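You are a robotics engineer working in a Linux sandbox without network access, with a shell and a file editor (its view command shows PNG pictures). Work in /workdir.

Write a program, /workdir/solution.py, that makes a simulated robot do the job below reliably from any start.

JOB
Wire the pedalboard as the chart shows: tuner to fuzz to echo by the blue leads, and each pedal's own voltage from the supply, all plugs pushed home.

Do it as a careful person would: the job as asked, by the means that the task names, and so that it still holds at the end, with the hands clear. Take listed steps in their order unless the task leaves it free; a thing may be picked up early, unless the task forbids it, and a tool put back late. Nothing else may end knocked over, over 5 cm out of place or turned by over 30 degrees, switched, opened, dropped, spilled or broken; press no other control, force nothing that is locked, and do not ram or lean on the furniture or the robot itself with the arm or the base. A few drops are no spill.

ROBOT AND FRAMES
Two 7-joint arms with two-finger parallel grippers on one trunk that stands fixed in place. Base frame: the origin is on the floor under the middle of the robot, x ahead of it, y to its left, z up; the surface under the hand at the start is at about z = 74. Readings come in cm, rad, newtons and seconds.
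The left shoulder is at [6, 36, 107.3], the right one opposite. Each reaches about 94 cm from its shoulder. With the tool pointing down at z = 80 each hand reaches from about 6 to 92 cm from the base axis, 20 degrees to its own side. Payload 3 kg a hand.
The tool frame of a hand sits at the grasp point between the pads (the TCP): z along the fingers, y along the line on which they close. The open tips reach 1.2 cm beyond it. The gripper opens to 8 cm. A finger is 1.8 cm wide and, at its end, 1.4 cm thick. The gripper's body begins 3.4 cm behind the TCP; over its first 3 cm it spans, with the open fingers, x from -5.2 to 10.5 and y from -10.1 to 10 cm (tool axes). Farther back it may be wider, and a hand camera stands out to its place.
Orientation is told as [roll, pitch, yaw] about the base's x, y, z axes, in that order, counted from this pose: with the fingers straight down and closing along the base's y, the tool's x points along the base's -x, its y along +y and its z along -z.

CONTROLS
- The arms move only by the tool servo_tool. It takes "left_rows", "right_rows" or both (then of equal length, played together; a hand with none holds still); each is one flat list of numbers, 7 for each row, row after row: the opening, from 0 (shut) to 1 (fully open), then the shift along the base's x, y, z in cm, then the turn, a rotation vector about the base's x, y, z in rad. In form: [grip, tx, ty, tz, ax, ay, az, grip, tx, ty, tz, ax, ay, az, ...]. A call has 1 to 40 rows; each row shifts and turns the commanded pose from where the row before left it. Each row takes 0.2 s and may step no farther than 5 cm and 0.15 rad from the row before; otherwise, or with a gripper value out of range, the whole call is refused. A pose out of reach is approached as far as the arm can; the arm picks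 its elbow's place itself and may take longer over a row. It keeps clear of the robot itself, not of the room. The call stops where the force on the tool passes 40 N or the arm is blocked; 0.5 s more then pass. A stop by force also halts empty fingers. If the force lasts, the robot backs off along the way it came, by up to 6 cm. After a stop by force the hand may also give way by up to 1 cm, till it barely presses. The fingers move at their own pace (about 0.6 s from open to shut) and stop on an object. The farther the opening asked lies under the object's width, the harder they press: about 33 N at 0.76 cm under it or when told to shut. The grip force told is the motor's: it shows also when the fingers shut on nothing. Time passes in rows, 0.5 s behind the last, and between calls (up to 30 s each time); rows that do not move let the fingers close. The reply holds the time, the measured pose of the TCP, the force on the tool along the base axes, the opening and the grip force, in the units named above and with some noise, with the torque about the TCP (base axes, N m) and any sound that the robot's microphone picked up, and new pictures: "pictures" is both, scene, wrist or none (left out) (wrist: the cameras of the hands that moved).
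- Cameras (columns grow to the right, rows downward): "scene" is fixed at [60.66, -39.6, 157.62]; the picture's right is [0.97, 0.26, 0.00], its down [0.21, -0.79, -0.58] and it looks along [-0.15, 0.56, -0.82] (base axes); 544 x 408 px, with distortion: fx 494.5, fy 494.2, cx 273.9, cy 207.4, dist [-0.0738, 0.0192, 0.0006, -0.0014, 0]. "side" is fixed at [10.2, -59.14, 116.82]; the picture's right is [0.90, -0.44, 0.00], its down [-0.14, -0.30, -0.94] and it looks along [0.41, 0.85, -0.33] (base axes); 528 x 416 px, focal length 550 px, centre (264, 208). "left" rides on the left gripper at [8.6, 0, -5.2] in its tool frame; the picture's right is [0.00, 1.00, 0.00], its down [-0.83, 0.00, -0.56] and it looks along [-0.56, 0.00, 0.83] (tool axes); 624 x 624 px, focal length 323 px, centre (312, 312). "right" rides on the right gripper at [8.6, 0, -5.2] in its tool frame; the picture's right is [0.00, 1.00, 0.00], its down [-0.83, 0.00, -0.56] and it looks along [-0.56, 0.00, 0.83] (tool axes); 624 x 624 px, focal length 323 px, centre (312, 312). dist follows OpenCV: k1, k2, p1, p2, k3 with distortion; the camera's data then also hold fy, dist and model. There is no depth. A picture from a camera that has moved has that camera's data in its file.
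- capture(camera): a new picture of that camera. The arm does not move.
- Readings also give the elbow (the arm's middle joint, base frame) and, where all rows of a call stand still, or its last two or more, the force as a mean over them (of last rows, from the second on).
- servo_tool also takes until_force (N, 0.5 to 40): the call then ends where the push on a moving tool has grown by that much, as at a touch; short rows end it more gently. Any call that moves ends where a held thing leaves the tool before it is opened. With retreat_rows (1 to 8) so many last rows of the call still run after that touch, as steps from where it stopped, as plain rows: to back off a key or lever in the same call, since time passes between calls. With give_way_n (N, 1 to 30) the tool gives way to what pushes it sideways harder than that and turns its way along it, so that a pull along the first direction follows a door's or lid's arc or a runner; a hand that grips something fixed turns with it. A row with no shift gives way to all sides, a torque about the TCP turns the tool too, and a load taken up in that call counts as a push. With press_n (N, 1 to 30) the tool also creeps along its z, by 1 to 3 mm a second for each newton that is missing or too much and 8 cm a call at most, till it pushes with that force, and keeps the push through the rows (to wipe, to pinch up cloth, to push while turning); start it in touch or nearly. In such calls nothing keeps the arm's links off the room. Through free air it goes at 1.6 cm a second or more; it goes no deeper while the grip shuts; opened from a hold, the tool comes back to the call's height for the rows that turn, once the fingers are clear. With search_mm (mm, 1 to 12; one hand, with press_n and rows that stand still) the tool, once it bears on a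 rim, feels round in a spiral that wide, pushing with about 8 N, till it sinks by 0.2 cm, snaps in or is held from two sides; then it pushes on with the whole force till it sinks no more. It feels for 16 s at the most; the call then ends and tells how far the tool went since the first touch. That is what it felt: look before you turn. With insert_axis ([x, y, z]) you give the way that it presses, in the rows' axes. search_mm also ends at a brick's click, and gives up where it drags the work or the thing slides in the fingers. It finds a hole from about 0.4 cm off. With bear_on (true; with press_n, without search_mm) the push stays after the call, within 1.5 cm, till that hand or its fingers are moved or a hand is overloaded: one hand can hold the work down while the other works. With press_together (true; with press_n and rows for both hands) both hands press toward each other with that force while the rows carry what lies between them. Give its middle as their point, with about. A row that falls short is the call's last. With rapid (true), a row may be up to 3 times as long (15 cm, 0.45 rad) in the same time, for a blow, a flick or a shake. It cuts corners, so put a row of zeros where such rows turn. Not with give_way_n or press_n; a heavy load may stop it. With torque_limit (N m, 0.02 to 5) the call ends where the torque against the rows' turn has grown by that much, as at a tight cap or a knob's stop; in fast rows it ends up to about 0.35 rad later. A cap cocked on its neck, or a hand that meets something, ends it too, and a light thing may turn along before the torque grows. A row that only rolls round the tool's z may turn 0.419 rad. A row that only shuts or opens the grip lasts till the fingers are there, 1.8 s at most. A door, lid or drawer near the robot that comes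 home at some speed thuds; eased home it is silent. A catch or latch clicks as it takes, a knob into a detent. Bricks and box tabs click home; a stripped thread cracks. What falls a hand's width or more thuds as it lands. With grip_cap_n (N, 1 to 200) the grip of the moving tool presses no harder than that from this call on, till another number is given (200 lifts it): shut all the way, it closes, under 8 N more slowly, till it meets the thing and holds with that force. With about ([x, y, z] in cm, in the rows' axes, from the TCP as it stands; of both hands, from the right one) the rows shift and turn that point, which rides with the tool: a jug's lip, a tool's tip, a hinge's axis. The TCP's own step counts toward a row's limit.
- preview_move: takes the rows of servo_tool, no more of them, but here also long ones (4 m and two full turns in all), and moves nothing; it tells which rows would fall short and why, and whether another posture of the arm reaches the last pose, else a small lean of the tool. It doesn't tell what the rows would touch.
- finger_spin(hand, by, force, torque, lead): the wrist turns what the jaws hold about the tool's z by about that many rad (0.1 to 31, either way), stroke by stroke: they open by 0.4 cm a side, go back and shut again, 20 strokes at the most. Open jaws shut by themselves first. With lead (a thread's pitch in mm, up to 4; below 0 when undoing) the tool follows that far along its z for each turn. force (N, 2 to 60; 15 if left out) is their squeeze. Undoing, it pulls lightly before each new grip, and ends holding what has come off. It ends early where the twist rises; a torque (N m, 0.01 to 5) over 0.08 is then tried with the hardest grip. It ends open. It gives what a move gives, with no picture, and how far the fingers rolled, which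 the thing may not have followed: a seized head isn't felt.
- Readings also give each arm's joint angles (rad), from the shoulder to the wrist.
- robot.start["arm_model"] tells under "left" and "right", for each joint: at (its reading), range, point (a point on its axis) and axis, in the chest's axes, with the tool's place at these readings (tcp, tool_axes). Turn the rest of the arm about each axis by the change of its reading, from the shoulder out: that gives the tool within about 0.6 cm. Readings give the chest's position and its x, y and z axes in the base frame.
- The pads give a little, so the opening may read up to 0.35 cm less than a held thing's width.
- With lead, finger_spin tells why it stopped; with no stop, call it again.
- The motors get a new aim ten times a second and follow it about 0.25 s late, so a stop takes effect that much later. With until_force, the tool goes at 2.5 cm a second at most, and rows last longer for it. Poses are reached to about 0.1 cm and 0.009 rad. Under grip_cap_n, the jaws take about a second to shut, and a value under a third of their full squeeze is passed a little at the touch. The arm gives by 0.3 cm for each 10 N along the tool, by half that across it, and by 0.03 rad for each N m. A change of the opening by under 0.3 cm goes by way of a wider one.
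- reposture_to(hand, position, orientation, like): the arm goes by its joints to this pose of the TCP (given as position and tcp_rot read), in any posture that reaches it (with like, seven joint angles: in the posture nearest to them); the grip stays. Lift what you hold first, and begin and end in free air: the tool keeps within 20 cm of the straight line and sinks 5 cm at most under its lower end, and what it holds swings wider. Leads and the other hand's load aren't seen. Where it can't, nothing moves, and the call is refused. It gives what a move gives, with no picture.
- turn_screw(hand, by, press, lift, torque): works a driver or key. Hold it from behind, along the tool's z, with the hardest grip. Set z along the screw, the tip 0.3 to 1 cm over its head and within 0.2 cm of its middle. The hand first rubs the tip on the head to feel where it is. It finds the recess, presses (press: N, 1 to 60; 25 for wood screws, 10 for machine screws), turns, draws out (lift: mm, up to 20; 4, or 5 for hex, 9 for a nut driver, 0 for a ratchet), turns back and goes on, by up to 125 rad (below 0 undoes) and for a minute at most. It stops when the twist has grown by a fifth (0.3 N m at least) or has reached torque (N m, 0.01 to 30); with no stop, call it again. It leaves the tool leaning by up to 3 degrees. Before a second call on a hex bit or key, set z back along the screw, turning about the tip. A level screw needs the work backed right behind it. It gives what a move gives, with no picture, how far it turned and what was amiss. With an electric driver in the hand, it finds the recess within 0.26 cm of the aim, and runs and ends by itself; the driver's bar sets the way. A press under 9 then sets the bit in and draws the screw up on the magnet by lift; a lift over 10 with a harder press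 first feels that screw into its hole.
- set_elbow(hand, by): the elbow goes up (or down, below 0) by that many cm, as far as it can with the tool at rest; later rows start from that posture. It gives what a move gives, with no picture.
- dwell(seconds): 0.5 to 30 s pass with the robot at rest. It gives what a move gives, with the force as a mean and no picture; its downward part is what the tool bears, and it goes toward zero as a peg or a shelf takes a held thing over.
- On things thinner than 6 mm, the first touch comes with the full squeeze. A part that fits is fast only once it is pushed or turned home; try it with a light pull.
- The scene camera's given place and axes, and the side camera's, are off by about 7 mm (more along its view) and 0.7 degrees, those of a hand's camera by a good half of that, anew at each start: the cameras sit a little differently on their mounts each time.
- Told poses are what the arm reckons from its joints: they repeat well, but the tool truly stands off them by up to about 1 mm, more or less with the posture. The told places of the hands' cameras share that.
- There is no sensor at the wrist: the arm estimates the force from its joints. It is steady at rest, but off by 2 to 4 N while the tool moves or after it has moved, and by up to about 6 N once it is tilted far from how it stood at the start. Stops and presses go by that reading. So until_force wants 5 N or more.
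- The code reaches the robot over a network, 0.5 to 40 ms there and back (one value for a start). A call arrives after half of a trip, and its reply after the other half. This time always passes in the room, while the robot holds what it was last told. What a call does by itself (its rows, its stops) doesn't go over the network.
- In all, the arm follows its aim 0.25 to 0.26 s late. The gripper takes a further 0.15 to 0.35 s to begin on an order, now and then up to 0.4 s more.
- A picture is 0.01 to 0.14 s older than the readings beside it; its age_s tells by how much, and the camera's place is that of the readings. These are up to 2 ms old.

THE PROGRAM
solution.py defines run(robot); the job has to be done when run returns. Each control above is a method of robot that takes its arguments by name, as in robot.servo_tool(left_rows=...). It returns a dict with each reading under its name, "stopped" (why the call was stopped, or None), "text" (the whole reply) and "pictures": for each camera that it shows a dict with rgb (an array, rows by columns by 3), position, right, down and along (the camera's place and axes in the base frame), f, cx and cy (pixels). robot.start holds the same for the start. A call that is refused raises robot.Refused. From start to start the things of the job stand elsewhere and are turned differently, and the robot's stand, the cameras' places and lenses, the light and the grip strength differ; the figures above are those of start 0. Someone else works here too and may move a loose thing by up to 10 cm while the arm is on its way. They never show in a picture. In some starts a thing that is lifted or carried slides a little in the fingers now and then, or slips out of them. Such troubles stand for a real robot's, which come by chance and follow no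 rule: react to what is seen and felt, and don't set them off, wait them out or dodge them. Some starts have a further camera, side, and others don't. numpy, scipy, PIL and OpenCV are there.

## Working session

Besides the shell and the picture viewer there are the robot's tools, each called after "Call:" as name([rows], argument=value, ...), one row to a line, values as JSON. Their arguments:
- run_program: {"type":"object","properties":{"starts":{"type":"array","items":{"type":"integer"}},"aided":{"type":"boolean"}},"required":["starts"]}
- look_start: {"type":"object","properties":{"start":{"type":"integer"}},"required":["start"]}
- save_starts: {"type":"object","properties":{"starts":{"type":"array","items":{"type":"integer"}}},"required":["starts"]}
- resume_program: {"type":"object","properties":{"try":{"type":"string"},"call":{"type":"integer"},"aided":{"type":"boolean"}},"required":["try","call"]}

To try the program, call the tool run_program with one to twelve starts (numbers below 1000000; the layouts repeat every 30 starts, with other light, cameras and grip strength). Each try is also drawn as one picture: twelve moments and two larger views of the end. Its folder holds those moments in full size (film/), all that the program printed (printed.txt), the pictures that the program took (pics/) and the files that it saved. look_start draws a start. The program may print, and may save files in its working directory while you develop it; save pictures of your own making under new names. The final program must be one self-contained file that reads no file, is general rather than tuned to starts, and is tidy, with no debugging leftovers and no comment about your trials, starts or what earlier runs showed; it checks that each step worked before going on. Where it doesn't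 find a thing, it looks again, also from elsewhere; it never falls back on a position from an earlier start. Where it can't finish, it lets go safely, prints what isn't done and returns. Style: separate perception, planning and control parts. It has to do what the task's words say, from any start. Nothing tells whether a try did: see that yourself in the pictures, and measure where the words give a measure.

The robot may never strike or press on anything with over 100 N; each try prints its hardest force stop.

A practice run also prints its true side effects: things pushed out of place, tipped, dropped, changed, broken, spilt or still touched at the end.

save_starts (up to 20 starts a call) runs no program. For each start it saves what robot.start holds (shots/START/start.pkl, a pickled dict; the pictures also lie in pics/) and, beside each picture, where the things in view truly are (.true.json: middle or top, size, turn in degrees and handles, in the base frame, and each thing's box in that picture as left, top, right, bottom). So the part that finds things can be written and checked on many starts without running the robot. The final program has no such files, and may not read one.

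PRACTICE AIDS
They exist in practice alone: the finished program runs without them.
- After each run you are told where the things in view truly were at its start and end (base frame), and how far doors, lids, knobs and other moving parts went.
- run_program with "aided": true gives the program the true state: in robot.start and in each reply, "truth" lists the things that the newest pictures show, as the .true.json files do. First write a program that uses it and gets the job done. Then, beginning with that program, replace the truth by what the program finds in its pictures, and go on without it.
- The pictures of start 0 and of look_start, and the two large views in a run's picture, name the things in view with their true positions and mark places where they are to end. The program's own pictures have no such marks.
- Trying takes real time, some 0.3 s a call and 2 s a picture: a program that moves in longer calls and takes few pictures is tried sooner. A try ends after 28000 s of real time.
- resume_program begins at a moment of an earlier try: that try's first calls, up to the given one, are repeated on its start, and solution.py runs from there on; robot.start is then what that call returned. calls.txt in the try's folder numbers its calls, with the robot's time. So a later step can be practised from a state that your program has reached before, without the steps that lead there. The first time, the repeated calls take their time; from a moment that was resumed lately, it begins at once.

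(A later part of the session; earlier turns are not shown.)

```bash
cd /workdir && cat src/f_outlook.py && cat src/f_moves.py
```

```text
# ======================================================================================
# Planning: the order of the work
# ======================================================================================

LAY_COST, TRAP_COST, COVERED_COST, RETRY_COST, MISREAD_COST, STUCK_COST = 2.8, 0.5, 6.0, 5.0, 8.0, 12.0
SCATTER = np.array([[0.0, 0.0], [1.6, -1.0], [-1.6, -1.0], [0.0, 3.0]])      # of a plug that is let down: side and out
DRAGS = [shift for shift in product((-9.0, -4.5, 0.0, 4.5, 9.0), (-4.0, 0.0, 4.0, 8.0, 12.0)) if any(shift)]


def first_socket(wire, bend):
    """The socket to fill first, so that the other plug comes to lie toward its own."""
    return wire[1] if bend > 0 else wire[0]


def wire_over(lead, scene, filled):
    """The uppermost of the finished wires that lie nearest a lead's plugs; `filled` tells the order."""
    side, out = scene.board.local(np.array([plug.middle for plug in lead.plugs]))
    left, right = min(scene.wires, key=lambda wire: outside_loop(wire, side, out).min())
    crossing = [wire for wire in scene.wires if wire[0].side > right.side and wire[1].side < left.side]
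    return max(crossing, key=lambda wire: filled.index(wire[0]))


class Memory:
    """What has been tried, so that it is not tried the same way again."""

    def __init__(self):
        self.mishaps = []         # the poses of grasps that came to nothing
        self.landings = []        # (socket, side) of landings after which the other plug could not be taken
        self.laid = []            # the sides at which leads were laid down, the latest last
        self.undone = Counter()   # the wires that had to be taken out again
        self.shuffles = 0         # how often a lead was only laid down elsewhere since the last finished wire
        self.drags = 0            # how often one was dragged since one was lifted

    def price(self, grasp):
        return grasp.cost + sum(0.7 + 1.3 * (abs(pose.yaw - grasp.pose.yaw) < 0.25) for pose in self.mishaps
                                if np.linalg.norm(pose.position - grasp.pose.position) < 1.5)

    def layer(self, lead, board):
        """The later a lead was laid down, the higher its layer; zero for one that lies as it was found."""
        side, _ = board.local(np.mean([plug.middle for plug in lead.plugs], 0))
        facing = np.mean([np.cos(plug.yaw - board.yaw) for plug in lead.plugs]) > 0.7
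        near = [(abs(side - where) - 0.5 * k, k) for k, where in enumerate(self.laid, 1) if abs(side - where) < 6.5]
        return min(near)[1] if near and facing else 0

    def failed_landings(self, socket):
        return [side for first, side in self.landings if first is socket]


class Handle:
    """A part by which to take a lead: the ways the hand fits over it, and how they fare as the table changes.

    Each cost is an array with a row for each place where the part may lie, and a column for each way.
    """

    def __init__(self, board, grasps, scatter, plug=None):
        self.board, self.plug, self.width = board, plug, grasps[0].width if grasps else 0.0
        grasps = [grasp.widened(0.3, 0.3) for grasp in grasps]
        self.cost = np.array([grasp.cost - 0.4 for grasp in grasps]) + 0 * scatter[:, :1]
        shifts = board.shift(*scatter.T)
        footprints = np.reshape([grasp.footprint(3) for grasp in grasps], (-1, 2, 18, 3))
        self.fingers, self.between = (footprints[:, part] + shifts[:, None, None] for part in (0, 1))
        self.front = plug.point([plug.kind.hold, plug.kind.tip]) + shifts[:, None] if plug else None
        self.by_wire, self.by_lead = cache(self.by_wire), cache(self.by_lead)

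    def by_wire(self, wire):
        outside = outside_loop(wire, *self.board.local(self.fingers))
        cost = cord_cost(np.maximum(outside.min(-1), -outside.max(-1)) - 0.2) + 1.0 * (outside.max(-1) < 0)
        if self.plug:
            outside = outside_loop(wire, *self.board.local(self.front))
            cost = cost + 2.0 * (np.maximum(outside.min(-1), -outside.max(-1)) < 1.2)[:, None]
        return cost

    def by_lead(self, lead, own):
        plugs = sum(plug_cost(plug.gap(self.fingers).min(-1)) for plug in lead.plugs if plug is not self.plug)
        if own:
            return plugs
        under = np.interp(lead.gap(self.fingers).min(-1), [0.1, 0.5], [1.0, 0.0])
        return (plugs + under * np.interp(self.width, [0.6, 1.05, 1.4], [3.0, 1.6, 0.8])
                + 0.7 * pinch_cost(lead.gap(self.between).min(-1)))

    def best(self, wired, lead, others, most):
        """The cost to expect, when these wires are in and these other leads lie about."""
        cost = (self.cost + sum(map(self.by_wire, wired)) + sum(self.by_lead(other, False) for other in others)
                + (self.by_lead(lead, True) if lead else 0.0))
        best = cost.min(-1, initial=np.inf)
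        return np.where(best < FAIR_GRASP, best, np.minimum(4 * best - 3 * FAIR_GRASP, most)).mean()


class Outlook:
    """Weighs the next moves by how hard they leave the rest of the job.

    A plug cannot be taken beside the raised cords of finished wires, and a lead should not be lifted
    from under a wire or another lead. So it may pay to lay a lead aside first.
    """

    def __init__(self, scene, sights, memory):
        """`sights` holds the scene that shows each loose lead."""
        self.scene, self.board, self.wired = scene, scene.board, scene.wires
        self.sights, self.leads, self.memory = sights, frozenset(sights), memory
        for name in ("free", "handle", "cord_handle", "take_cost", "resting", "landings", "crowding", "touches",
                     "cover_cost", "remainder"):
            setattr(self, name, cache(getattr(self, name)))
        self.slots = {}
        for kind in (PATCH, POWER):
            sides = [side for side in np.arange(40.0, -40.0, -0.5)
                     if self.free(side - kind.fall.spread, side + kind.fall.spread)]
            self.slots.update({laid_lead(self.board, kind, side): side for side in {*sides[::7], *sides[-1:]}})

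    def free(self, right, left):
        """Whether the table has room for a lead to come down between these sides."""
        places = self.board.point(np.linspace(right, left, 6), [[5.0], [9.0], [13.0], [17.0]], TABLE)
        return (self.scene.room.left - places[1:, :, 1]).min() > 1.5 and self.scene.room.to_tall(places).min() > 1.0

    # ---- How hard a lead is to take, to lift and to let down ----

    def handle(self, plug, doubt):
        grasps = stances(self.scene, plug.point(plug.kind.hold - 0.3), plug.yaw, plug.kind.radius)
        return Handle(self.board, list(grasps), doubt * SCATTER[:4 if doubt else 1], plug)

    def cord_handle(self, lead):
        grasps = [replace(grasp, cost=grasp.cost + cost)
                  for place, direction, cost in bend_places(self.sights[lead], lead)
                  for grasp in stances(self.scene, place, direction, lead.kind.cord_radius, CORD_SLANTS)]
        return Handle(self.board, grasps, SCATTER[:1])

    def take_cost(self, lead, plug, wired, others):
        """The cost of taking a lead by this plug, or by its cord."""
        handle = self.handle(plug, 0.6 * (lead not in self.leads)) if plug else self.cord_handle(lead)
        return handle.best(wired, lead, others, STUCK_COST + 4.0 * len(wired))

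    def crowding(self, lead, wire):
        """From 0 for a lead that lies well clear of this wire, to 1 for one that reaches into its loop."""
        outside = outside_loop(wire, *self.board.local(np.insert(lead.spine, 2, 0.0, axis=1)))
        return np.interp(outside.min(), [-1.0, 2.0], [1.0, 0.0])

    def touches(self, lead, other):
        return other.gap(lead.spine).min() < (0.0 if {lead, other} <= self.leads else 1.0)

    def cover_cost(self, lead, other):
        """The cost of lifting a lead that touches another, and may bring it along."""
        if not self.touches(lead, other):
            return 0.0
        mine, its = (self.memory.layer(each, self.board) if each in self.leads else np.inf for each in (lead, other))
        if mine != its or mine == np.inf:
            return 0.5 if mine > its else COVERED_COST
        return COVERED_COST * (0.3 if lead.kind is other.kind else lies_under(self.sights[lead].ground, lead, other))

    def lift_cost(self, lead, wired, others):
        return (TRAP_COST * sum(self.crowding(lead, wire) for wire in wired) + 5.0 * max(0.8 - lead.plugs[0].quality, 0)
                + sum(self.cover_cost(lead, other) for other in others))

    def lay_cost(self, laid, wired, others):
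        """The cost of laying a lead down like this. It comes to lie anyhow where it meets a wire or another lead."""
        return (LAY_COST + 4.0 * sum(self.crowding(laid, wire) for wire in wired)
                + sum((1.0 + (other.kind is laid.kind)) * self.touches(laid, other) for other in others))

    def resting(self, socket, offset):
        """The other plug of a lead in this socket, where it should come to lie."""
        place = self.board.point(socket.side + offset, socket.kind.fall.plug_out, TABLE)
        return self.handle(Plug(socket.kind, place, self.board.yaw + SPLAY * offset), 1.0)

    def landings(self, wire, bend, wired, others):
        """Where to let down the lead for this wire: (cost, side), the best first."""
        socket, options = first_socket(wire, bend), []
        for offset in np.arange(7.5, 18.1, 1.5):
            rest = socket.side + bend * offset
            side = rest - bend * socket.kind.fall.drift
            if self.free(*sorted([side, rest + bend * 2.5])):
                cost = (self.resting(socket, bend * offset).best(wired, None, others, RETRY_COST)
                        + 0.12 * abs(offset - 13.0) + 0.4 * len(set(CHART[:CHART.index(wire)]) - wired)
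                        + sum(0.6 + 1.2 * (abs(side - old) < 2.5) for old in self.memory.failed_landings(socket))
                        + 2.0 * self.memory.undone[wire] * len(others))
                options.append((cost, side))
        return sorted(options)

    def remainder(self, wired, leads, lays):
        """The cost of the best way to wire these leads, laying at most so many of them aside."""
        totals = [3 * STUCK_COST * len(leads)]
        for lead in leads:
            others = leads - {lead}
            wires = [wire for wire in CHART if wire not in wired and wire[0].kind is lead.kind]
            lift = self.lift_cost(lead, wired, others)
            takes = {plug: self.take_cost(lead, plug, wired, others) for plug in lead.plugs}
            for wire in wires:
                direct = [take + cost + MISREAD_COST * lead.doubt for plug, take in takes.items()
                          for cost, _ in self.landings(wire, lead.bend(plug), wired, others)[:1]]
                if lead in self.leads:
                    take = min(self.take_cost(lead, None, wired, others), *takes.values())
                    direct.append(take + LAY_COST + RETRY_COST)
                totals.append(lift + min(direct, default=2 * STUCK_COST) + self.remainder(wired | {wire}, others, lays))
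            if wires and lays and lead in self.leads:
                costs = {laid: self.lay_cost(laid, wired, others) for laid in self.slots if laid.kind is lead.kind}
                totals += [lift + take + cost + self.remainder(wired, others | {laid}, lays - 1)
                           for laid, cost in costs.items() if cost < LAY_COST + 1.0]
        return min(totals) if leads else 0.0

    # ---- The next moves, each as (cost, grasp, move) ----

    def carries(self, plug, grasps, cost, socket, landing):
        end = landing.end(self.board, 0.0) if socket else landing.laid(self.board, 0.0)
        if self.scene.clearance(end, 3.0) > 0.8:
            for lean in (0.0, 0.5):
                carry = Carry(plug, socket, replace(landing, lean=lean))
                yield from ((cost + 0.6 * lean, grasp, carry) for grasp in grasps)

    def beginnings(self, plug, grasps, bend, others, cost):
        """Ways to begin a wire with this plug."""
        for wire in CHART:
            if wire not in self.wired and wire[0].kind is plug.kind:
                later = self.remainder(self.wired | {wire}, others, 2)
                for landing_cost, side in self.landings(wire, bend, self.wired, others)[:4]:
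                    yield from self.carries(plug, grasps, cost + landing_cost + later,
                                            first_socket(wire, bend), Landing.by_plug(plug.kind.fall, side, bend))

    def places(self, kind, others):
        """Where to lay down a lead of this kind: (cost, side)."""
        reluctance = 0.5 * max(self.memory.shuffles - 1, 0) ** 2
        return [(reluctance + self.lay_cost(laid, self.wired, others) + self.remainder(self.wired, others | {laid}, 1), side)
                for laid, side in self.slots.items() if laid.kind is kind]

    def plug_lays(self, plug, grasps, bend, others, cost):
        """Ways to lay a lead down anew by this plug."""
        fall = replace(plug.kind.fall, bow=0.5 * plug.kind.fall.bow)
        for later, side in self.places(plug.kind, others):
            landing = Landing.by_plug(fall, side + bend * (BEND_RADIUS + 0.6 - fall.drift), bend)
            yield from self.carries(plug, grasps, cost + later + 0.3, None, landing)

    def cord_lays(self, lead, grasps, others, cost):
        """Ways to lay a lead down anew by its cord."""
        spread = lead.kind.fall.spread
        for (later, side), grasp in product(self.places(lead.kind, others), grasps):
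            landing = Landing.by_cord(self.board, lead, grasp.pose, side)
            askew = abs(abs(landing.turn) - np.pi / 2) * (1.0 if lead.kind is PATCH else 0.7)
            if askew < 0.7 and landing.out > 21.0 and self.free(side - spread, side + spread + 1.5 + 3.0 * askew):
                yield from self.carries(None, [grasp], cost + later + 2.0 * askew ** 2, None, landing)

    def fair(self, grasps, leeway=0.0):
        return [grasp for grasp in grasps if self.memory.price(grasp) < FAIR_GRASP + leeway][:16]

    def moves(self, lead, leeway=0.0):
        """All ways to go on by lifting this lead."""
        scene, others = self.sights[lead], self.leads - {lead}
        cost, misread = self.lift_cost(lead, self.wired, others), MISREAD_COST * lead.doubt
        for plug in lead.plugs:
            if grasps := self.fair(plug_grasps(scene, plug), leeway):
                yield from self.beginnings(plug, grasps, lead.bend(plug), others, cost + misread)
                yield from self.plug_lays(plug, grasps, lead.bend(plug), others, cost + misread)
        if grasps := self.fair(bend_grasps(scene, lead), leeway):
            yield from self.cord_lays(lead, grasps, others, cost + 0.3 * misread)

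    def drag_cost(self, lead, moved):
        """How hard a lead will be to take when it has been dragged; infinite if that is no help."""
        room, others = self.scene.room, self.leads - {lead}
        plugs = np.array([plug.point([lead.kind.boot, lead.kind.tip]) for plug in (*moved.plugs, *lead.plugs)])
        after, before = np.split(np.minimum(room.to_edge(plugs), room.to_tall(plugs)).min(-1), 2)
        if (after < np.minimum(before - 0.3, 3.0)).any():
            return np.inf
        takes = [self.take_cost(moved, plug, self.wired, others) for plug in moved.plugs]
        return (min(takes) + 0.05 * sum(takes) + self.lift_cost(moved, self.wired, others)
                + 8.0 * np.mean(room.to_edge(moved.cord) < 0.0)) if min(takes) < 2 * FAIR_GRASP else np.inf

    def drags(self, lead, leeway):
        """Ways to drag a lead by its cord, so that one of its plugs comes out into the open."""
        scene = self.sights[lead]
        for place, direction, _ in list(cord_places(scene, lead, CORD_LENGTH))[::2]:
            grasps = [grasp for turn in (0.0, np.pi) for grasp in self.fair(best_first(
                grasps_at(scene, place, direction + turn, lead.kind.cord_radius)), leeway)[:2]]
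            for side, out in DRAGS:
                shift = self.board.shift(side, out)
                if able := [grasp for grasp in grasps if scene.can_drag(grasp, shift)]:
                    cost = self.drag_cost(lead, lead.dragged(place, shift)) + 0.08 * np.hypot(side, out)
                    yield from ((cost, grasp, Slide(shift + DRAG_HEIGHT * UP)) for grasp in able if cost < np.inf)

    def waits(self, lead):
        """Whether a lead that cannot be taken now should get free once the other loose leads are gone."""
        hemmed_in = any(other.gap(lead.spine).min() < 2.0 for other in self.leads - {lead})
        alone = min(self.take_cost(lead, plug, self.wired, frozenset()) for plug in (*lead.plugs, None))
        return hemmed_in and alone < FAIR_GRASP - 0.5 or lead.plugs[0].quality < CLEAR_PLUG

    def trapped(self, lead):
        return any(self.crowding(lead, wire) > 0.3 for wire in self.wired)

    def withdrawals(self, wire, socket, again):
        """Ways to go on by drawing out the only plug of this wire, which is in `socket`; it may go in `again`."""
        plug, bend = seated_plug(self.board, socket), 1 if socket is wire[1] else -1
        grasps = [socket_grasp(plug, tilt) for tilt in (0.0, 0.2)]
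        yield from self.plug_lays(plug, grasps, bend, self.leads, 0.0)
        if again:
            yield from (option for option in self.beginnings(plug, grasps, bend, self.leads, 0.0)
                        if option[2].socket is socket)
# ======================================================================================
# Planning: the moves
# ======================================================================================

FREE_HEIGHT = TABLE + 13.0     # of the TCP: the hand passes over everything on the table
CARRY_HEIGHT = TABLE + 9.0
SHED_HEIGHT = TABLE + 22.0     # of the TCP: the loop of a finished wire cannot stay on a finger
HANG_HEIGHT = TABLE + 39.0     # of the TCP: a lead hangs clear of the table
DRAG_HEIGHT = 1.5              # the fingers pass so high over the table when they drag a lead
LAID_OUT = 9.0                 # the plugs of a lead that is laid down lie so far from the board
BEND_RADIUS, LEG_LENGTH = 2.6, 12.4
SPLAY = 0.058                  # the loose plug of a begun wire lies turned by so much for each cm of width


def ready_pose(board, socket, tilt):
    """In front of a socket, where the hand's camera sees both it and the held plug."""
    return Pose(board.point(socket.side, 12.5, TABLE + 6.3), board.yaw, tilt)


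def watch_pose(board, socket):
    """Above a socket, where the hand's camera sees the plug in it."""
    return Pose(board.point(socket.side, 3.5, FREE_HEIGHT), board.yaw, 0.25)


def way_in(board, socket, hold):
    """The hand's poses: above the place before the socket, lined up before it, and home."""
    home = hold.pose_for(seated_plug(board, socket))
    lined_up = home.shifted(-(socket.kind.tip - socket.kind.seated + 0.9) * heading(board.yaw))
    return lined_up.shifted(2.0 * UP), lined_up, home


def finger_room(board, pose):
    """How far the fingers stay from the pedals' face."""
    return board.local(pose.position)[1] - FINGER_WIDTH / 2 - FINGER_REACH * np.sin(pose.tilt)


def laid_lead(board, kind, side):
    """A lead as it will lie when it has been laid down: a U with its plugs toward the board."""
    start = LAID_OUT - kind.boot
    leg, arc = np.arange(start, start + LEG_LENGTH, CORD_STEP), np.linspace(0, np.pi, 14)
    cord = board.point(side + BEND_RADIUS * np.r_[1 + 0 * leg, np.cos(arc), -1 + 0 * leg],
                       np.r_[leg, start + LEG_LENGTH + BEND_RADIUS * np.sin(arc), leg[::-1]], 0.0)
    plugs = (Plug(kind, board.point(side + way * BEND_RADIUS, LAID_OUT, TABLE), board.yaw) for way in (1, -1))
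    return Lead(tuple(plugs), cord[:, :2])


@dataclass(frozen=True, eq=False)
class Landing:
    """Lift a lead till it hangs, turn it to face the board and let it down. A leaning hand reaches farther."""
    side: float                     # where the lead hangs
    out: float = LAID_OUT + 1.0     # where the hand may let go of it
    low_out: float = LAID_OUT + 1.0  # where the hand is when it has come down
    aside: float = 0.0              # how far the hand goes to the left as it comes down
    bow: float = 0.0                # how far its way down bows outward
    turn: float = 0.0               # of the hand, from facing the board
    lean: float = 0.0

    @classmethod
    def by_plug(cls, fall, side, bend):
        """The cord keeps its bend, so the lower plug comes to lie on that side; the hand makes room for it."""
        return cls(side, low_out=fall.hand_out, aside=-bend * (2 * BEND_RADIUS + 1.2 - fall.drift), bow=fall.bow)

    @classmethod
    def by_cord(cls, board, lead, pose, side):
        """The landing that lays a lead down at `side`, when the hand holds its cord at `pose`.

        Held off the middle of its bend, the lead spreads toward its shorter leg.
        """
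        apex, turn = lead.apex, wrap(pose.yaw - lead.apex.yaw)
        ahead = (pose.position - apex.position) @ heading(apex.yaw)
        out = LAID_OUT - lead.kind.boot + LEG_LENGTH + BEND_RADIUS - ahead
        return cls(side - 2.3 * np.sin(2 * turn), out, out - 2.0, turn=turn)

    def route(self, board, start):
        """The poses on the way up, and those on the way down."""
        behind, touch_out, length = (np.interp(self.out, [10.0, 25.0], ends)
                                     for ends in ([8.0, -5.0], [13.5, 9.0], [33.0, 21.0]))
        height = min(TABLE + length + 12.0, HANG_HEIGHT) + 3.0 * self.lean

        def hanging(side, out, yaw):
            place = board.point(side, out, height) + (behind - 5.0 * self.lean) * heading(yaw - self.turn)
            return Pose(place, yaw, max(start.tilt, self.lean))

        raised, end = start.at_height(CARRY_HEIGHT), self.end(board, start.tilt)
        lifted = hanging(np.clip(board.local(start.position)[0], -8.0, 8.0), 14.5, start.yaw)
        over = hanging(self.side, touch_out, end.yaw)
        touch = over.at_height(TABLE + length)
        return ((raised, raised.toward(lifted, 0.75).at_height(TABLE + 22.0), lifted),
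                (over, touch, touch.toward(end, 0.5).shifted(-self.bow * heading(board.yaw)), end))

    def end(self, board, tilt):
        return Pose(board.point(self.side + self.aside, self.low_out, TABLE + 7.0), board.yaw + self.turn, tilt)

    def laid(self, board, tilt):
        """Where to let go of the lead."""
        return Pose(board.point(self.side + self.aside, self.out, TABLE + FINGER_REACH + 0.3 + tilt),
                    board.yaw + self.turn, tilt)


@dataclass(frozen=True, eq=False)
class Carry:
    """Take `plug` to `socket`, with its lead let down at `landing` first.

    Without a socket, lay the lead down there; without a plug, it is held by its cord.
    """
    plug: Plug
    socket: Socket
    landing: Landing = None

    def route(self, board, start):
        """The poses on the way up, and those on the way down."""
        if self.landing:
            return self.landing.route(board, start)
        return (start.at_height(FREE_HEIGHT),), (ready_pose(board, self.socket, start.tilt).at_height(FREE_HEIGHT),)

    def poses(self, board, pose):
        """Every pose on the way, from above the grasp at `pose` on."""
        up, down = self.route(board, pose)
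        if self.socket is None:
            return pose.at_height(FREE_HEIGHT), pose, *up, *down, self.landing.laid(board, pose.tilt)
        home = way_in(board, self.socket, Hold.of(self.plug, pose))[-1]
        return pose.at_height(FREE_HEIGHT), pose, *up, *down, ready_pose(board, self.socket, pose.tilt), home


@dataclass(frozen=True, eq=False)
class Slide:
    """Push a plug into its socket, draw it out, or drag a lead over the table."""
    shift: np.ndarray

    def poses(self, _, pose):
        return pose.at_height(FREE_HEIGHT), pose, pose.shifted(self.shift)
```

```bash
cd /workdir && sed -n 195,250p src/h_job.py; cat src/f_grasp.py
```

```text
            if sum(len(lead.plugs) == 2 and lead.clearness > CLEAR_LEAD for lead in leads) == kinds.total():
                break
        if not leads:
            raise Trouble("no loose lead is to be seen")
        return {lead: replace(found[lead], lead=lead, others=frozenset(leads) - {lead}) for lead in leads}

    def decide(self, leads):
        """The lead to go on with and how, or None for how if a wire has to make way for it.

        A lead that cannot be taken well is dealt with first, as every further wire makes that harder.
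        """
        outlook = Outlook(next(iter(leads.values())), leads, self.memory)
        choices = {lead: choice for lead in leads if (choice := self.choose(outlook.moves(lead)))}
        stuck = [lead for lead in leads if lead not in choices and not (choices and outlook.waits(lead))]
        for lead in stuck:
            drag = self.memory.drags < 3 and self.choose(outlook.drags(lead, 0.0 if choices else LEEWAY))
            if choice := drag or self.choose(outlook.moves(lead, LEEWAY)):
                return lead, choice
        for lead in stuck:
            if outlook.wired and self.memory.undone.total() < 4 and (outlook.trapped(lead) or not choices):
                return lead, None
        if not choices:
            self.memory.drags = 0
            raise Trouble("no loose lead can be taken")
        return min(choices.items(), key=lambda pair: pair[1].cost)

    def begin_wire(self):
        self.waiting = self.sight_leads()
        lead, choice = self.decide(self.waiting)
        if choice is None:
            return self.unwire(wire_over(lead, self.waiting[lead], self.filled))
        scene = self.waiting.pop(lead)
        if isinstance(choice.move, Slide):
            return self.drag(lead, choice)
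        return self.carry(scene, choice) if choice.move.plug else self.carry_by_cord(lead, choice)

    def finish_wire(self, wire):
        done, socket = sorted(wire, key=lambda socket: socket not in self.filled)
        kinds = Counter(other[0].kind for other in self.open_wires() if other is not wire)
        strangers = [plug for lead in self.waiting if lead.kind is socket.kind and lead.whole for plug in lead.plugs]
        for scene in self.surveys():
            if wire is self.undoing:
                break
            lead = find_other_end(scene.ground, scene.plugs_of(socket.kind), seated_plug(self.board, done),
                                  strangers if kinds[socket.kind] else None)
            if lead:
                move = Carry(lead.plugs[0], socket)
                if choice := self.choose((0.0, grasp, move) for grasp in plug_grasps(scene, move.plug)):
                    return self.carry(scene, choice)
                break
        self.memory.landings.append(self.landing)
        sights = {lead: scene for lead in self.loose_leads(scene) if len(lead.plugs) == 2} | self.waiting
        self.waiting = {lead: sights[lead] for lead in distinct_leads(sights, kinds)}
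        again = wire is not self.undoing and len(self.memory.failed_landings(done)) < 2
        outlook = Outlook(replace(scene, filled=scene.filled - {done}), self.waiting, self.memory)
        choice = self.choose(outlook.withdrawals(wire, done, again))
# ======================================================================================
# Planning: room for the hand, and grasps
# ======================================================================================

FAIR_GRASP = 3.2               # the highest cost of a grasp that is worth trying
LEEWAY = 1.5                   # so much more is taken where there is no other way
TALL_TOP = TABLE + 11.0
WALL_ROOM = 6.5                # the hand may reach so far past the table's left edge
LOOP_LENGTH = 17.5             # the cord of a finished wire reaches so far out
CORD_MARGIN = 0.8              # the fingers keep so far from where a plugged cord should run
SLANTS = np.radians([0, -10, 10, -20, 20, -30, 30, -40, 40, -50, 50])
CORD_SLANTS = np.radians([0, -20, 20])


def box_points(xs, ys, z):
    return np.array(list(product(xs, ys, [z])))


HAND_UNDERSIDE = np.concatenate([
    box_points([-2.1, 0.0, 2.1], np.linspace(-10.1, 10.1, 15), -3.45),
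    box_points([-5.2, -3.7], [-1.6, 1.6], -4.5),
    box_points([4.0, 6.5, 8.5, 10.5], [-2.6, 0.0, 2.6], -3.3)])


def finger_points(inner, outer, count=7):
    """Places on the ends of both fingers, in the tool's axes, between these distances from the TCP."""
    across = np.linspace(inner, outer, count)
    return box_points(np.linspace(-0.5, 0.5, count) * FINGER_WIDTH, np.r_[-across, across], FINGER_REACH)


def outside_loop(wire, side, out):
    """How far these places lie outside the loop that a wire's cord makes; below zero inside it."""
    left, right = wire
    half = np.interp(out, [6.0, 15.0, LOOP_LENGTH], [(left.side - right.side) / 2, 3.0, 1.0])
    beside = abs(side - (left.side + right.side) / 2) - half
    return np.where(out > LOOP_LENGTH, np.hypot(np.maximum(beside, 0), out - LOOP_LENGTH),
                    np.maximum(beside, out - LOOP_LENGTH))


def cord_cost(room):
    """The cost of coming so near a plugged cord. A finger on it levers its plug out; one under it drags the board."""
    return np.where(room < CORD_MARGIN, np.inf, np.interp(room, [CORD_MARGIN, 2.0], [1.2, 0.0]))


def pinch_cost(gap):
    """The cost of shutting the fingers with another lead so near the space between them."""
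    return np.interp(gap, [-0.05, 0.25], [2.0, 0.0])


def plug_cost(gap):
    """The cost of coming so near another loose plug."""
    return np.interp(gap, [-0.3, 0.1, 0.4], [4.0, 0.7, 0.0])


@dataclass(frozen=True, eq=False)
class Scene:
    """What is known of the table at one moment."""
    board: Board
    room: Room
    ground: Ground
    plugs: list
    filled: frozenset
    lead: Lead = None     # the loose lead in work
    others: tuple = ()    # the loose leads that are to be left alone

    @property
    def wires(self):
        """The finished wires."""
        return frozenset(wire for wire in CHART if self.filled.issuperset(wire))

    def plugs_of(self, kind):
        return [plug for plug in self.plugs if plug.kind is kind]

    def sure_plugs(self):
        return ([plug for plug in self.plugs if plug.quality > LIKELY_PLUG + 0.05]
                + [plug for lead in (self.lead, *self.others) if lead for plug in lead.plugs])

    def clearance(self, pose, opening):
        """How far the hand stays from the board, the plugs in it, the wall and other things."""
        fingers = finger_points(opening / 2, opening / 2 + FINGER_THICKNESS, 3)
        points = pose.position + np.r_[HAND_UNDERSIDE, fingers] @ pose.axes.T
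        side, out = self.board.local(points)
        boxes = [(0.0, 21.3, 0.2, PEDAL_TOP), (0.0, 21.0, -2.2, KNOB_TOP), (0.0, BOARD_HALF_WIDTH, 0.7, PEDAL_BOTTOM)]
        boxes += [(socket.side, socket.kind.radius, socket.kind.seated - socket.kind.boot,
                   SOCKET_HEIGHT + socket.kind.radius - 0.3) for socket in self.filled]
        gaps = [np.maximum.reduce([abs(side - middle) - half, out - front, -BOARD_DEPTH - out, points[:, 2] - top])
                for middle, half, front, top in boxes]
        gaps += [np.maximum(self.room.to_tall(points) - 0.3, points[:, 2] - TALL_TOP),
                 self.room.left + WALL_ROOM - points[:, 1]]
        return np.min(gaps)

    def cord_room(self, points):
        """How far all of these places stay from where the plugged cords should run."""
        side, out = self.board.local(points)
        legs = [np.hypot(side - socket.side, np.maximum(out - 11.0, 0)) for socket in self.filled.difference(*self.wires)]
        return np.min([abs(outside_loop(wire, side, out)) for wire in self.wires] + legs, initial=np.inf)

    def can_drag(self, grasp, shift):
        """Whether the hand can make this shift low over the table."""
        way = (replace(grasp, pose=grasp.pose.shifted(share * shift)) for share in (1.0, 0.75, 0.5, 0.25))
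        return all(self.room.to_edge(step.pose.position) > 1.0 and self.clearance(step.pose, step.opening) > 0.3
                   and self.cord_room(step.footprint(3)[0]) > CORD_MARGIN for step in way)

    def clutter(self, points):
        """How surely something lies on the table at these places."""
        return self.ground.grid.at(self.ground.solid, points)

    def raised_cords(self, points, own):
        """The cost of the cords that are seen to slope over these places, from plugged plugs to the table."""
        side, out = self.board.local(points)
        near = np.any([abs(side - socket.side) < 1.5 + 0.3 * out for socket in self.filled], 0) & (out < 15.0)
        if not near.any():
            return 0.0
        rise = np.interp(out, [5.0, 15.0], [3.3, 0.0]) * [[0.75], [1.1]]
        seen = self.ground.view.cast(points * [1, 1, 0] + (Ground.LEVEL + rise)[..., None] * UP, Ground.LEVEL)
        cords = self.clutter(seen) * (own.gap(seen) > 0.2 if own else 1)
        return (near * cords.max(0) * np.interp(out, [9.0, 14.0], [16.0, 4.0])).mean()


@dataclass(frozen=True, eq=False)
class Grasp:
    pose: Pose
    opening: float
    width: float          # of what the fingers shut on
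    cost: float
    retreat: float = 0.0  # how far the hand draws back before it lifts

    def widened(self, left, right):
        return replace(self, pose=self.pose.shifted((left - right) / 2 * self.pose.axes[:, 1]),
                       opening=self.opening + left + right, cost=self.cost + 1.2 * (0.65 - min(left, right)))

    def footprint(self, count=7):
        """Places under the open fingers, and places between them."""
        inner = self.opening / 2
        return [self.pose.position + finger_points(*span, count) @ self.pose.axes.T
                for span in ((inner, inner + FINGER_THICKNESS), (0.0, inner))]


def stances(scene, place, direction, radius, slants=SLANTS):
    """How the hand fits over a round thing that runs along `direction`, with the fingers just touching it.

    Fingers at a slant turn the thing as they shut.
    """
    for slant in slants:
        opening = FINGER_WIDTH * np.tan(abs(slant)) + 2 * radius / np.cos(slant)
        for tilt in (0.0, 0.14, 0.26):
            height = TABLE + 0.08 + FINGER_REACH * np.cos(tilt) + FINGER_WIDTH / 2 * np.sin(tilt)
            pose = Pose(place, wrap(direction + slant), tilt).at_height(height)
            pose = pose.shifted(-(height - TABLE - radius) * np.tan(tilt) * heading(pose.yaw))
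            clearance = scene.clearance(pose, opening + 1.3)
            if clearance >= 0.35 and abs(pose.yaw) < 2.9:
                yield Grasp(pose, opening, 2 * radius, 1.3 * slant ** 2 + 2.5 * tilt + 0.6 * max(1.2 - clearance, 0))
                break


def best_first(grasps):
    return sorted((grasp for grasp in grasps if grasp.cost < np.inf), key=lambda grasp: grasp.cost)


def grasps_at(scene, place, direction, radius, own=None, slants=SLANTS):
    """Ways to take a round thing, each weighed by what else is seen under and between the fingers."""
    neighbours = [plug for plug in scene.sure_plugs() if plug.gap(place) < 6.0 and not (own and own.overlaps(plug))]

    def weighed(grasp):
        under, between = grasp.footprint()
        pinch = sum(pinch_cost(other.gap(between).min()) for other in scene.others if other.gap(place) < 4.0)
        between = between[abs((between - place) @ heading(direction + np.pi / 2)) > radius + 0.25]
        both = np.r_[under, between]
        return replace(grasp, cost=grasp.cost + pinch + np.interp(radius, [0.3, 0.5, 0.7], [12.0, 7.0, 3.2])
                       * scene.clutter(under).mean() + 4.5 * scene.clutter(between).mean()
                       + cord_cost(scene.cord_room(both)) + scene.raised_cords(both, own)
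                       + plug_cost(min([plug.gap(both).min() for plug in neighbours], default=1.0)))

    spares = (0.65, 0.65), (0.3, 0.3), (0.1, 0.65), (0.65, 0.1)
    return [grasp for stance in stances(scene, place, direction, radius, slants)
            for grasp in best_first(weighed(stance.widened(*spare)) for spare in spares)[:1]]


def with_retreat(scene, plug, grasp):
    """The grasp with the retreat that draws the plug's tip out from under the board or a plugged cord."""
    ahead, kind = heading(grasp.pose.yaw), plug.kind
    front = grasp.pose.position + np.linspace(0.0, kind.tip - kind.hold, 8)[:, None] * ahead
    for retreat in np.arange(0.0, 4.1, 1.0):
        moved = replace(grasp, pose=grasp.pose.shifted(-retreat * ahead), opening=grasp.width)
        if scene.cord_room(moved.footprint(3)[0]) < CORD_MARGIN or scene.clearance(moved.pose, grasp.width) < 0.3:
            break
        side, out = scene.board.local(front[-1] - retreat * ahead)
        if scene.cord_room(front - retreat * ahead) > 1.2 and (out > 1.2 or abs(side) > BOARD_HALF_WIDTH + 0.5):
            return replace(grasp, retreat=retreat, cost=grasp.cost + 0.25 * retreat)
    return replace(grasp, cost=np.inf)


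def plug_grasps(scene, plug):
    """Ways to take a plug by its body with its tip ahead, the best first."""
    kind = plug.kind
    return best_first(with_retreat(scene, plug, replace(grasp, cost=grasp.cost + 0.5 * abs(shift) + max(shift, 0)))
                      for shift in ((0.0, -0.6, 0.35) if kind is PATCH else (0.0, -0.3))
                      for grasp in grasps_at(scene, plug.point(kind.hold + shift), plug.yaw, kind.radius, plug))


def cord_places(scene, lead, within):
    """Where a lead's cord is seen on the table, no farther than this from its middle: (place, direction, distance)."""
    for k in range(3, len(lead.cord) - 3, 2):
        place, step = np.r_[lead.cord[k], TABLE], lead.cord[k + 1] - lead.cord[k - 1]
        off_middle = CORD_STEP * abs(k - len(lead.cord) / 2)
        if (off_middle < within and scene.room.to_edge(place) > 0.5
                and scene.ground.grid.at(scene.ground.cord(lead.kind), place) > 0.6):
            yield place, np.arctan2(step[1], step[0]), off_middle


def bend_places(scene, lead):
    """Where a lead can be lifted by the bend of its cord: (place, direction, cost)."""
    return [(place, direction + turn, 0.1 * off_middle) for turn in (0.0, np.pi) if lead.whole
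            for place, direction, off_middle in cord_places(scene, lead, 4.0)]


def bend_grasps(scene, lead):
    """Ways to take a lead by the bend of its cord, the best first."""
    return best_first(replace(grasp, cost=grasp.cost + cost) for place, direction, cost in bend_places(scene, lead)
                      for grasp in grasps_at(scene, place, direction, lead.kind.cord_radius, slants=CORD_SLANTS))


def socket_grasp(plug, tilt):
    """The way to take a plug that sticks in a socket."""
    kind = plug.kind
    pose = Pose(plug.point(kind.hold) + (FINGER_REACH - kind.radius) * UP, plug.yaw, tilt)
    return Grasp(pose, 2 * kind.radius + 0.9, 2 * kind.radius, 3.0 * tilt)
```

```bash
cd /workdir && cat src/c_table.py
```

```text
# ======================================================================================
# Perception: the table and the leads on it
# ======================================================================================

@dataclass(frozen=True, eq=False)
class Grid:
    """Cells over the table: rows along x, columns along y."""
    corner: np.ndarray
    shape: tuple
    per_cm: float

    @classmethod
    def around(cls, points, margin, per_cm):
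        low, high = points.min(0)[:2] - margin, points.max(0)[:2] + margin
        return cls(low, tuple(np.int32((high - low) * per_cm)), per_cm)

    def places(self, z):
        flat = np.moveaxis(np.indices(self.shape), 0, -1) / self.per_cm + self.corner
        return np.dstack([flat, np.full(self.shape, z)])

    def at(self, layer, points, outside=0):
        """The layer's values at these places."""
        row, column = (np.int32((points[..., k] - self.corner[k]) * self.per_cm + 0.5) for k in (0, 1))
        inside = (row >= 0) & (row < self.shape[0]) & (column >= 0) & (column < self.shape[1])
        return np.where(inside, layer[row * inside, column * inside], outside)

    def disc(self, radius):
        size = 2 * int(round(radius * self.per_cm)) + 1
        return cv2.getStructuringElement(cv2.MORPH_ELLIPSE, (size, size))

    def distance_to(self, mask):
        return cv2.distanceTransform(np.uint8(~mask), cv2.DIST_L2, 5) / self.per_cm


def tint(rgb):
    """Blue and green over red, as logarithms: alike in light and in shade."""
    logs = np.log(np.float32(rgb) + 4)
    return logs[..., [2, 1]] - logs[..., :1]


class Ground:
    """What one view shows at the level of the table, as layers from 0 to 1 on a grid."""
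    LEVEL = TABLE + 0.6

    def __init__(self, view, board, grid):
        self.view, self.grid, self.places = view, grid, grid.places(self.LEVEL)
        side, out = board.local(self.places)
        self.seen = view.shows(self.places) & ((out > 0.8) | (abs(side) > BOARD_HALF_WIDTH + 0.8))
        rgb = view.sample(view.rgb, self.places)
        middle = self.seen & (abs(side) < 30) & (out > 3) & (out < 17)
        wood = np.median(rgb[middle if middle.any() else self.seen], 0)
        rgb[~self.seen] = wood
        backdrop = cv2.medianBlur(rgb, 2 * int(2.2 * grid.per_cm) + 1)
        off_colour = (tint(backdrop) - tint(wood)) / [0.2, 0.08]
        self.wooden = (self.seen & (np.hypot(off_colour[..., 0], off_colour[..., 1]) < 1)
                       & (backdrop[..., 0] > 0.42 * wood[0]))

        rgb = cv2.GaussianBlur(np.float32(rgb), (0, 0), 0.7)
        level = np.float32(backdrop[..., 1]) + 4
        self.blue = np.clip((rgb[..., 2] - rgb[..., 0]) / level / 0.4, 0, 1)
        self.black = np.clip((0.8 - rgb.max(-1) / (backdrop.max(-1) + 1.0)) / 0.45, 0, 1) * (1 - self.blue)
        self.grey = np.clip((tint(rgb) - tint(backdrop))[..., 0] / 0.22, 0, 1) * (1 - self.blue)
        self.solid = np.maximum.reduce([self.blue, self.grey, np.clip(2 * self.black - 0.8, 0, 1)])

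    def cord(self, kind):
        return self.blue if kind is PATCH else self.black


class Room:
    """The table's front and left edge, and the other things that stand on it."""

    def __init__(self, views, board):
        self.grid = Grid.around(board.point([-48, 48, -48, 48], [-14, -14, 40, 40], 0), 0, 4)
        grounds = [Ground(view, board, self.grid) for view in views]
        seen, wooden = (np.any([getattr(ground, name) for ground in grounds], 0) for name in ("seen", "wooden"))
        places = self.grid.places(TABLE)
        x, y = places[:, 0, 0], places[0, :, 1]
        side, out = board.local(places)
        share = np.where(seen, wooden - 0.5, 0.0)
        self.front = x[np.cumsum((share * (abs(side) < 20) * (out > 2)).sum(1)).argmin()]
        self.left = y[np.cumsum((share * (side > 0) * (out > 2))[x > self.front].sum(0)).argmax()]
        other = ~wooden & (self.to_edge(places) > 1.0) & (abs(side) > BOARD_HALF_WIDTH + np.where(out > 3, -3, 3))
        other &= seen | (side < 0)
        other = cv2.morphologyEx(np.uint8(other), cv2.MORPH_OPEN, self.grid.disc(1.5))
        self.tall = cv2.morphologyEx(other, cv2.MORPH_CLOSE, self.grid.disc(4.0)) > 0
        self.tall_distance = self.grid.distance_to(self.tall)

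    def to_edge(self, points):
        return np.minimum(points[..., 0] - self.front, self.left - points[..., 1])

    def to_tall(self, points):
        return self.grid.at(self.tall_distance, points)


@dataclass(frozen=True, eq=False)
class Plug:
    """A plug that lies level."""
    kind: Kind
    middle: np.ndarray
    yaw: float
    quality: float = 1.0

    def point(self, along):
        return self.middle + np.asarray(along)[..., None] * heading(self.yaw)

    def gap(self, points):
        """How far these places lie outside the plug, as seen from above."""
        kind, offset = self.kind, points - self.middle
        along, across = offset @ heading(self.yaw), abs(offset @ heading(self.yaw + np.pi / 2))
        return np.minimum(np.maximum.reduce([across - kind.radius, kind.body[0] - along, along - kind.body[1]]),
                          np.maximum.reduce([across - kind.shaft_radius, kind.boot - along, along - kind.tip]))

    def overlaps(self, other):
        return self.gap(other.middle) < 0.3

    def same_as(self, other, within=1.5):
        return (self.kind is other.kind and np.linalg.norm((self.middle - other.middle)[:2]) < within
                and abs(wrap(self.yaw - other.yaw)) < 0.5)


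def strip(start, end, offsets):
    return np.array(list(product(np.arange(start, end + 0.01, 0.2), offsets)))


# How a plug looks from above: a layer, its weight, and the places (along, across) to average it over.
LOOKS = {
    PATCH: [("blue", 0.2, strip(-4.9, -3.7, [0])), ("blue", 0.3, strip(-3.35, -2.95, [-0.3, 0, 0.3])),
            ("grey", 0.3, strip(-2.4, 0.4, [-0.55, 0, 0.55])), ("grey", 0.2, strip(1.0, 3.4, [-0.15, 0.15])),
            ("blue", -0.3, strip(-2.5, -1.7, [-0.3, 0.3])), ("solid", -0.3, strip(-2.4, 0.4, [-1.05, 1.05])),
            ("solid", -0.3, strip(1.3, 3.5, [-0.7, 0.7]))],
    POWER: [("black", 0.2, strip(-3.6, -1.4, [0])), ("black", 0.45, strip(-1.1, 1.1, [-0.38, 0, 0.38])),
            ("grey", 0.25, strip(-1.1, 1.1, [-0.4, 0.4])), ("grey", 0.1, strip(1.5, 1.9, [0])),
            ("black", -0.3, strip(-1.1, 1.1, [-0.9, 0.9])), ("black", -0.3, strip(-3.5, -2.3, [-0.55, 0.55])),
            ("black", -0.45, strip(1.8, 3.2, [-0.3, 0, 0.3]))],
}
LIKELY_PLUG, CLEAR_PLUG = 0.58, 0.72
CLEAR_LEAD, MOST_FLAWS = 0.6, 12.0
CORD_STEP = 0.6


def plug_quality(ground, kind, middles, yaws):
    """How well plugs at these middles (n, 2) and yaws (n) match the picture."""
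    ahead = np.stack([np.cos(yaws), np.sin(yaws)], -1)[:, None]
    left = ahead[..., ::-1] * [-1, 1]
    return sum(weight * ground.grid.at(getattr(ground, layer), middles[:, None] + places[:, :1] * ahead
                                       + places[:, 1:] * left).mean(-1)
               for layer, weight, places in LOOKS[kind])


def refine_plug(ground, kind, middle, yaw):
    near = np.r_[middle[:2], yaw] + list(product(*[np.arange(-0.3, 0.31, 0.1)] * 2, np.arange(-0.1, 0.11, 0.025)))
    quality = plug_quality(ground, kind, near[:, :2], near[:, 2])
    x, y, yaw = near[quality > quality.max() - 0.02].mean(0)
    return Plug(kind, np.array([x, y, TABLE + kind.radius]), wrap(yaw), quality.max())


def find_plugs(ground, room, kind, least):
    """What looks like a plug of this kind on the table, the clearest first; both ways round where in doubt."""
    anchor = -3.15 if kind is PATCH else 0.0
    thick = cv2.blur(ground.cord(kind), (7, 7)) > 0.72
    seeds = ground.places[::2, ::2, :2][thick[::2, ::2]]
    seeds = seeds[(room.to_edge(seeds) > -1.0) & (room.to_tall(seeds) > 0.5)]
    yaws = np.tile(np.radians(np.arange(0, 360, 10)), len(seeds))
    anchors = np.repeat(seeds, 36, 0)
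    middles = anchors - anchor * np.c_[np.cos(yaws), np.sin(yaws)]
    quality = plug_quality(ground, kind, middles, yaws)
    found = []
    while len(quality) and quality.max() > least - 0.12:
        best = quality.argmax()
        found.append(refine_plug(ground, kind, middles[best], yaws[best]))
        quality[(found[-1].gap(np.c_[anchors, 0 * yaws]) < 0.3) | (np.hypot(*(anchors - anchors[best]).T) < 0.3)] = -1
    found.sort(key=lambda plug: -plug.quality)
    plugs = []
    for k, plug in enumerate(found[:8]):
        if plug.quality > least and not any(better.overlaps(plug) for better in found[:k]):
            flipped = refine_plug(ground, kind, plug.middle, plug.yaw + np.pi)
            plugs += [plug, flipped] if kind is POWER and flipped.quality > plug.quality - 0.16 else [plug]
    return plugs


# A way that a cord may run, and by how much it is better than the best one that turns the other way round.
Way = namedtuple("Way", "flaws cord margin")


def follow_cord(ground, plug, ends):
    """Follow the cord from a plug. Returns the best Way to each of the plugs `ends`, and under None to an open end."""
    step, turns, width = CORD_STEP, np.linspace(-0.39, 0.39, 13), 250
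    along_cord = cv2.GaussianBlur(ground.cord(plug.kind), (0, 0), 0.08 * ground.grid.per_cm)
    support = np.maximum.reduce([np.minimum(1.15 * along_cord, 1), 0.65 * ground.blue, 0.45 * ~ground.seen])
    ways, start = plug.point([[plug.kind.boot]])[..., :2], plug.yaw + np.pi
    angles, bends, flaws = np.array([start]), np.zeros(1), np.zeros(1)
    found = {end: [(np.inf, None)] * 2 for end in (*ends, None)}
    for length in np.arange(step, CORD_LENGTH + 5, step):
        parent, turn = np.repeat(np.arange(len(ways)), len(turns)), np.tile(turns, len(ways))
        angles = angles[parent] + turn
        heads = ways[parent, -1] + step * np.c_[np.cos(angles), np.sin(angles)]
        flaws = (flaws[parent] + step * (1 - ground.grid.at(support, heads, 0.45))
                 + 2.0 * (turn - bends[parent]) ** 2 + 0.7 * turn ** 2)
        order = flaws.argsort()
        cells = np.int64(np.c_[heads[order] / 0.2, angles[order] / 0.15]) @ [1 << 32, 1 << 16, 1]
        keep = order[np.sort(np.unique(cells, return_index=True)[1])[:width]]
        ways = np.concatenate([ways[parent[keep]], heads[keep, None]], 1)
        angles, bends, flaws = angles[keep], turn[keep], flaws[keep]
        totals = {end: (flaws + 2 * np.hypot(*(ways[:, -1] - end.point(end.kind.boot)[:2]).T)
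                        + 4 * (1 - np.cos(angles - end.yaw)) + max(abs(length - CORD_LENGTH) - 2, 0)) for end in ends}
        if abs(length + step - CORD_LENGTH) < step / 2:
            totals[None] = flaws
        for (end, total), leftward in product(totals.items(), (False, True)):
            total = np.where((angles > start) == leftward, total, np.inf)
            if total.min() < found[end][leftward][0]:
                found[end][leftward] = total.min(), ways[total.argmin()]
    ranked = {end: sorted(pair, key=lambda way: way[0]) for end, pair in found.items()}
    return {end: Way(*best, other[0] - best[0]) for end, (best, other) in ranked.items()}


@dataclass(frozen=True, eq=False)
class Lead:
    """A lead as seen: its loose plugs, and its cord from the first of them on."""
    plugs: tuple
    cord: np.ndarray
    flaws: float = 0.0
    margin: float = np.inf

    @property
    def kind(self):
        return self.plugs[0].kind

    @property
    def whole(self):
        """Whether all of its cord has been followed."""
        return len(self.plugs) == 2 or self.flaws < 0.4 * MOST_FLAWS

    @property
    def clearness(self):
        return min(plug.quality for plug in self.plugs) - 0.01 * self.flaws - 0.2 * (len(self.plugs) < 2)

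    def repeats(self, other):
        """Whether this is another sight of that lead, or of a part of it."""
        return (any(plug.overlaps(known) for plug, known in product(self.plugs, other.plugs))
                or len(self.plugs) < 2 and np.median(other.gap(self.cord)) < 0.3)

    @cached_property
    def turning(self):
        """How far the cord turns to the left."""
        steps = np.diff(self.cord, axis=0)
        return wrap(np.diff(np.arctan2(steps[:, 1], steps[:, 0]))).sum()

    @cached_property
    def doubt(self):
        """The chance that the cord turns the other way: it may be misread where it is hidden or crosses itself."""
        return max(np.interp(self.margin, [0.0, 0.6], [0.5, 0.0]), 0.0 if self.whole else 0.25,
                   np.interp(abs(self.turning), [0.5, 2.0, 3.5, 5.5], [0.5, 0.0, 0.0, 0.5]))

    def bend(self, plug):
        """1 if the cord bends round to the left of this plug, -1 if to the right."""
        return -1 if (self.turning > 0) == (plug is self.plugs[0]) else 1

    @cached_property
    def apex(self):
        """The middle of the cord's bend, facing the plugs."""
        place = self.cord[len(self.cord) // 2]
        x, y = self.cord[[0, -1]].mean(0) - place
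        return Pose(np.r_[place, TABLE], np.arctan2(y, x))

    @cached_property
    def spine(self):
        """Places close together along its middle line."""
        plugs = [plug.point(np.arange(self.kind.boot, self.kind.body[1], 0.15))[:, :2] for plug in self.plugs]
        return np.concatenate([*np.linspace(self.cord[:-1], self.cord[1:], 4, endpoint=False), *plugs, self.cord[-1:]])

    @cached_property
    def tree(self):
        return cKDTree(self.spine)

    def dragged(self, place, shift):
        """The lead after its cord has been dragged from this place. The farther a part, the more it stays behind."""
        away = CORD_STEP * abs(np.arange(len(self.cord)) - np.linalg.norm(self.cord - place[:2], axis=1).argmin())
        along = heading(self.apex.yaw) * (shift @ heading(self.apex.yaw))
        shifts = (np.outer(np.interp(away, [18.0, 24.0], [1.0, 0.0]), along)
                  + np.outer(np.interp(away, [7.0, 24.0], [1.0, 0.0]), shift - along))
        plugs = (replace(plug, middle=plug.middle + end) for plug, end in zip(self.plugs, shifts[[0, -1]]))
        return replace(self, plugs=tuple(plugs), cord=self.cord + shifts[:, :2])

    def gap(self, points):
        """How far these places lie outside the lead, as seen from above."""
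        points = np.insert(points[..., :2], 2, 0.0, axis=-1)
        return np.minimum.reduce([self.tree.query(points[..., :2])[0] - self.kind.cord_radius,
                                  *(plug.gap(points) for plug in self.plugs)])


def seated_plug(board, socket):
    """A plug that is home in this socket."""
    return Plug(socket.kind, board.point(socket.side, socket.kind.seated, board.origin[2]), board.yaw)


def find_loose_leads(ground, plugs):
    """Pair plugs of one kind by their cords. A plug without a partner stands for a lead if it or its cord is clear."""
    ways = {plug: follow_cord(ground, plug, plugs) for plug in plugs}
    links = sorted(((first, second) for first, second in product(plugs, plugs) if not first.overlaps(second)),
                   key=lambda link: ways[link[0]][link[1]].flaws - 10 * (link[0].quality + link[1].quality))
    leads, left = [], list(plugs)
    for first, second in links:
        way, lenience = ways[first][second], 2.0 if min(first.quality, second.quality) > CLEAR_PLUG + 0.08 else 1.0
        if way.flaws < lenience * MOST_FLAWS and first in left and second in left:
            leads.append(Lead((first, second), way.cord, way.flaws, min(way.margin, ways[second][first].margin)))
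            left = [plug for plug in left if not (first.overlaps(plug) or second.overlaps(plug))]
    halves = []
    for plug in left:
        way = ways[plug][None]
        half = Lead((plug,), way.cord, min(way.flaws, MOST_FLAWS), way.margin)
        if not any(map(half.repeats, leads + halves)) and (plug.quality > CLEAR_PLUG or way.flaws < MOST_FLAWS / 2):
            halves.append(half)
    if len(leads) == 1 and len(halves) == 2 and halves[0].plugs[0].same_as(halves[1].plugs[0], within=7.0):
        first, second = halves
        return leads + [Lead(first.plugs + second.plugs, np.r_[first.cord[:23], second.cord[22::-1]], MOST_FLAWS)]
    return leads + halves


def distinct_leads(leads, kinds):
    """Of several sights of the leads, the first of each; `kinds` counts how many leads there are."""
    distinct = []
    for lead in leads:
        alike = [other for other in distinct if other.kind is lead.kind]
        if len(alike) < kinds[lead.kind] and not any(map(lead.repeats, alike)):
            distinct.append(lead)
    return distinct


def find_other_end(ground, plugs, seated, strangers):
    """The lead that hangs on the plug `seated`, or None if its loose plug is not among `plugs`.

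    `strangers` are the plugs of the other loose lead of this kind as last seen; None if there is no such lead.
    """
    kind = seated.kind
    boot = ground.view.cast(seated.point(kind.boot), ground.LEVEL)
    anchor = replace(seated, middle=boot - kind.boot * heading(seated.yaw))
    ways = {plug: follow_cord(ground, plug, plugs + [anchor]) for plug in plugs}

    def doubt(own):
        rest = [ways[first][second].flaws for first, second in product(plugs, plugs)
                if not first.overlaps(second) and not (own and (own.overlaps(first) or own.overlaps(second)))]
        other_lead = 0.0 if strangers is None else min(rest + [MOST_FLAWS])
        if own is None:
            return other_lead + MOST_FLAWS + (3.0 if strangers is None else -3.0)
        nearest = min([np.linalg.norm(own.middle - plug.middle) for plug in strangers or []], default=np.inf)
        return (other_lead + min(ways[own][anchor].flaws, MOST_FLAWS) + np.interp(nearest, [1.0, 4.0], [8.0, 0.0])
                + 25 * max(CLEAR_PLUG - own.quality, 0) - own.quality - 5.0 * (other_lead < MOST_FLAWS / 2 and strangers is not None))

    plug = min([*plugs, None], key=doubt)
    return plug and Lead((plug,), ways[plug][anchor].cord)


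def lies_under(ground, lead, other):
    """Whether `other`, a lead of the other colour, lies on `lead` somewhere."""
    blue, black = (lead, other) if lead.kind is PATCH else (other, lead)
    crossing = black.spine[blue.gap(black.spine) < -0.1]
    hidden = ground.grid.at(cv2.dilate(ground.black, np.ones((3, 3))), crossing) < 0.5
    return len(crossing) > 1 and (hidden.mean() > 0.15 if lead is black else hidden.mean() < 0.3)
```

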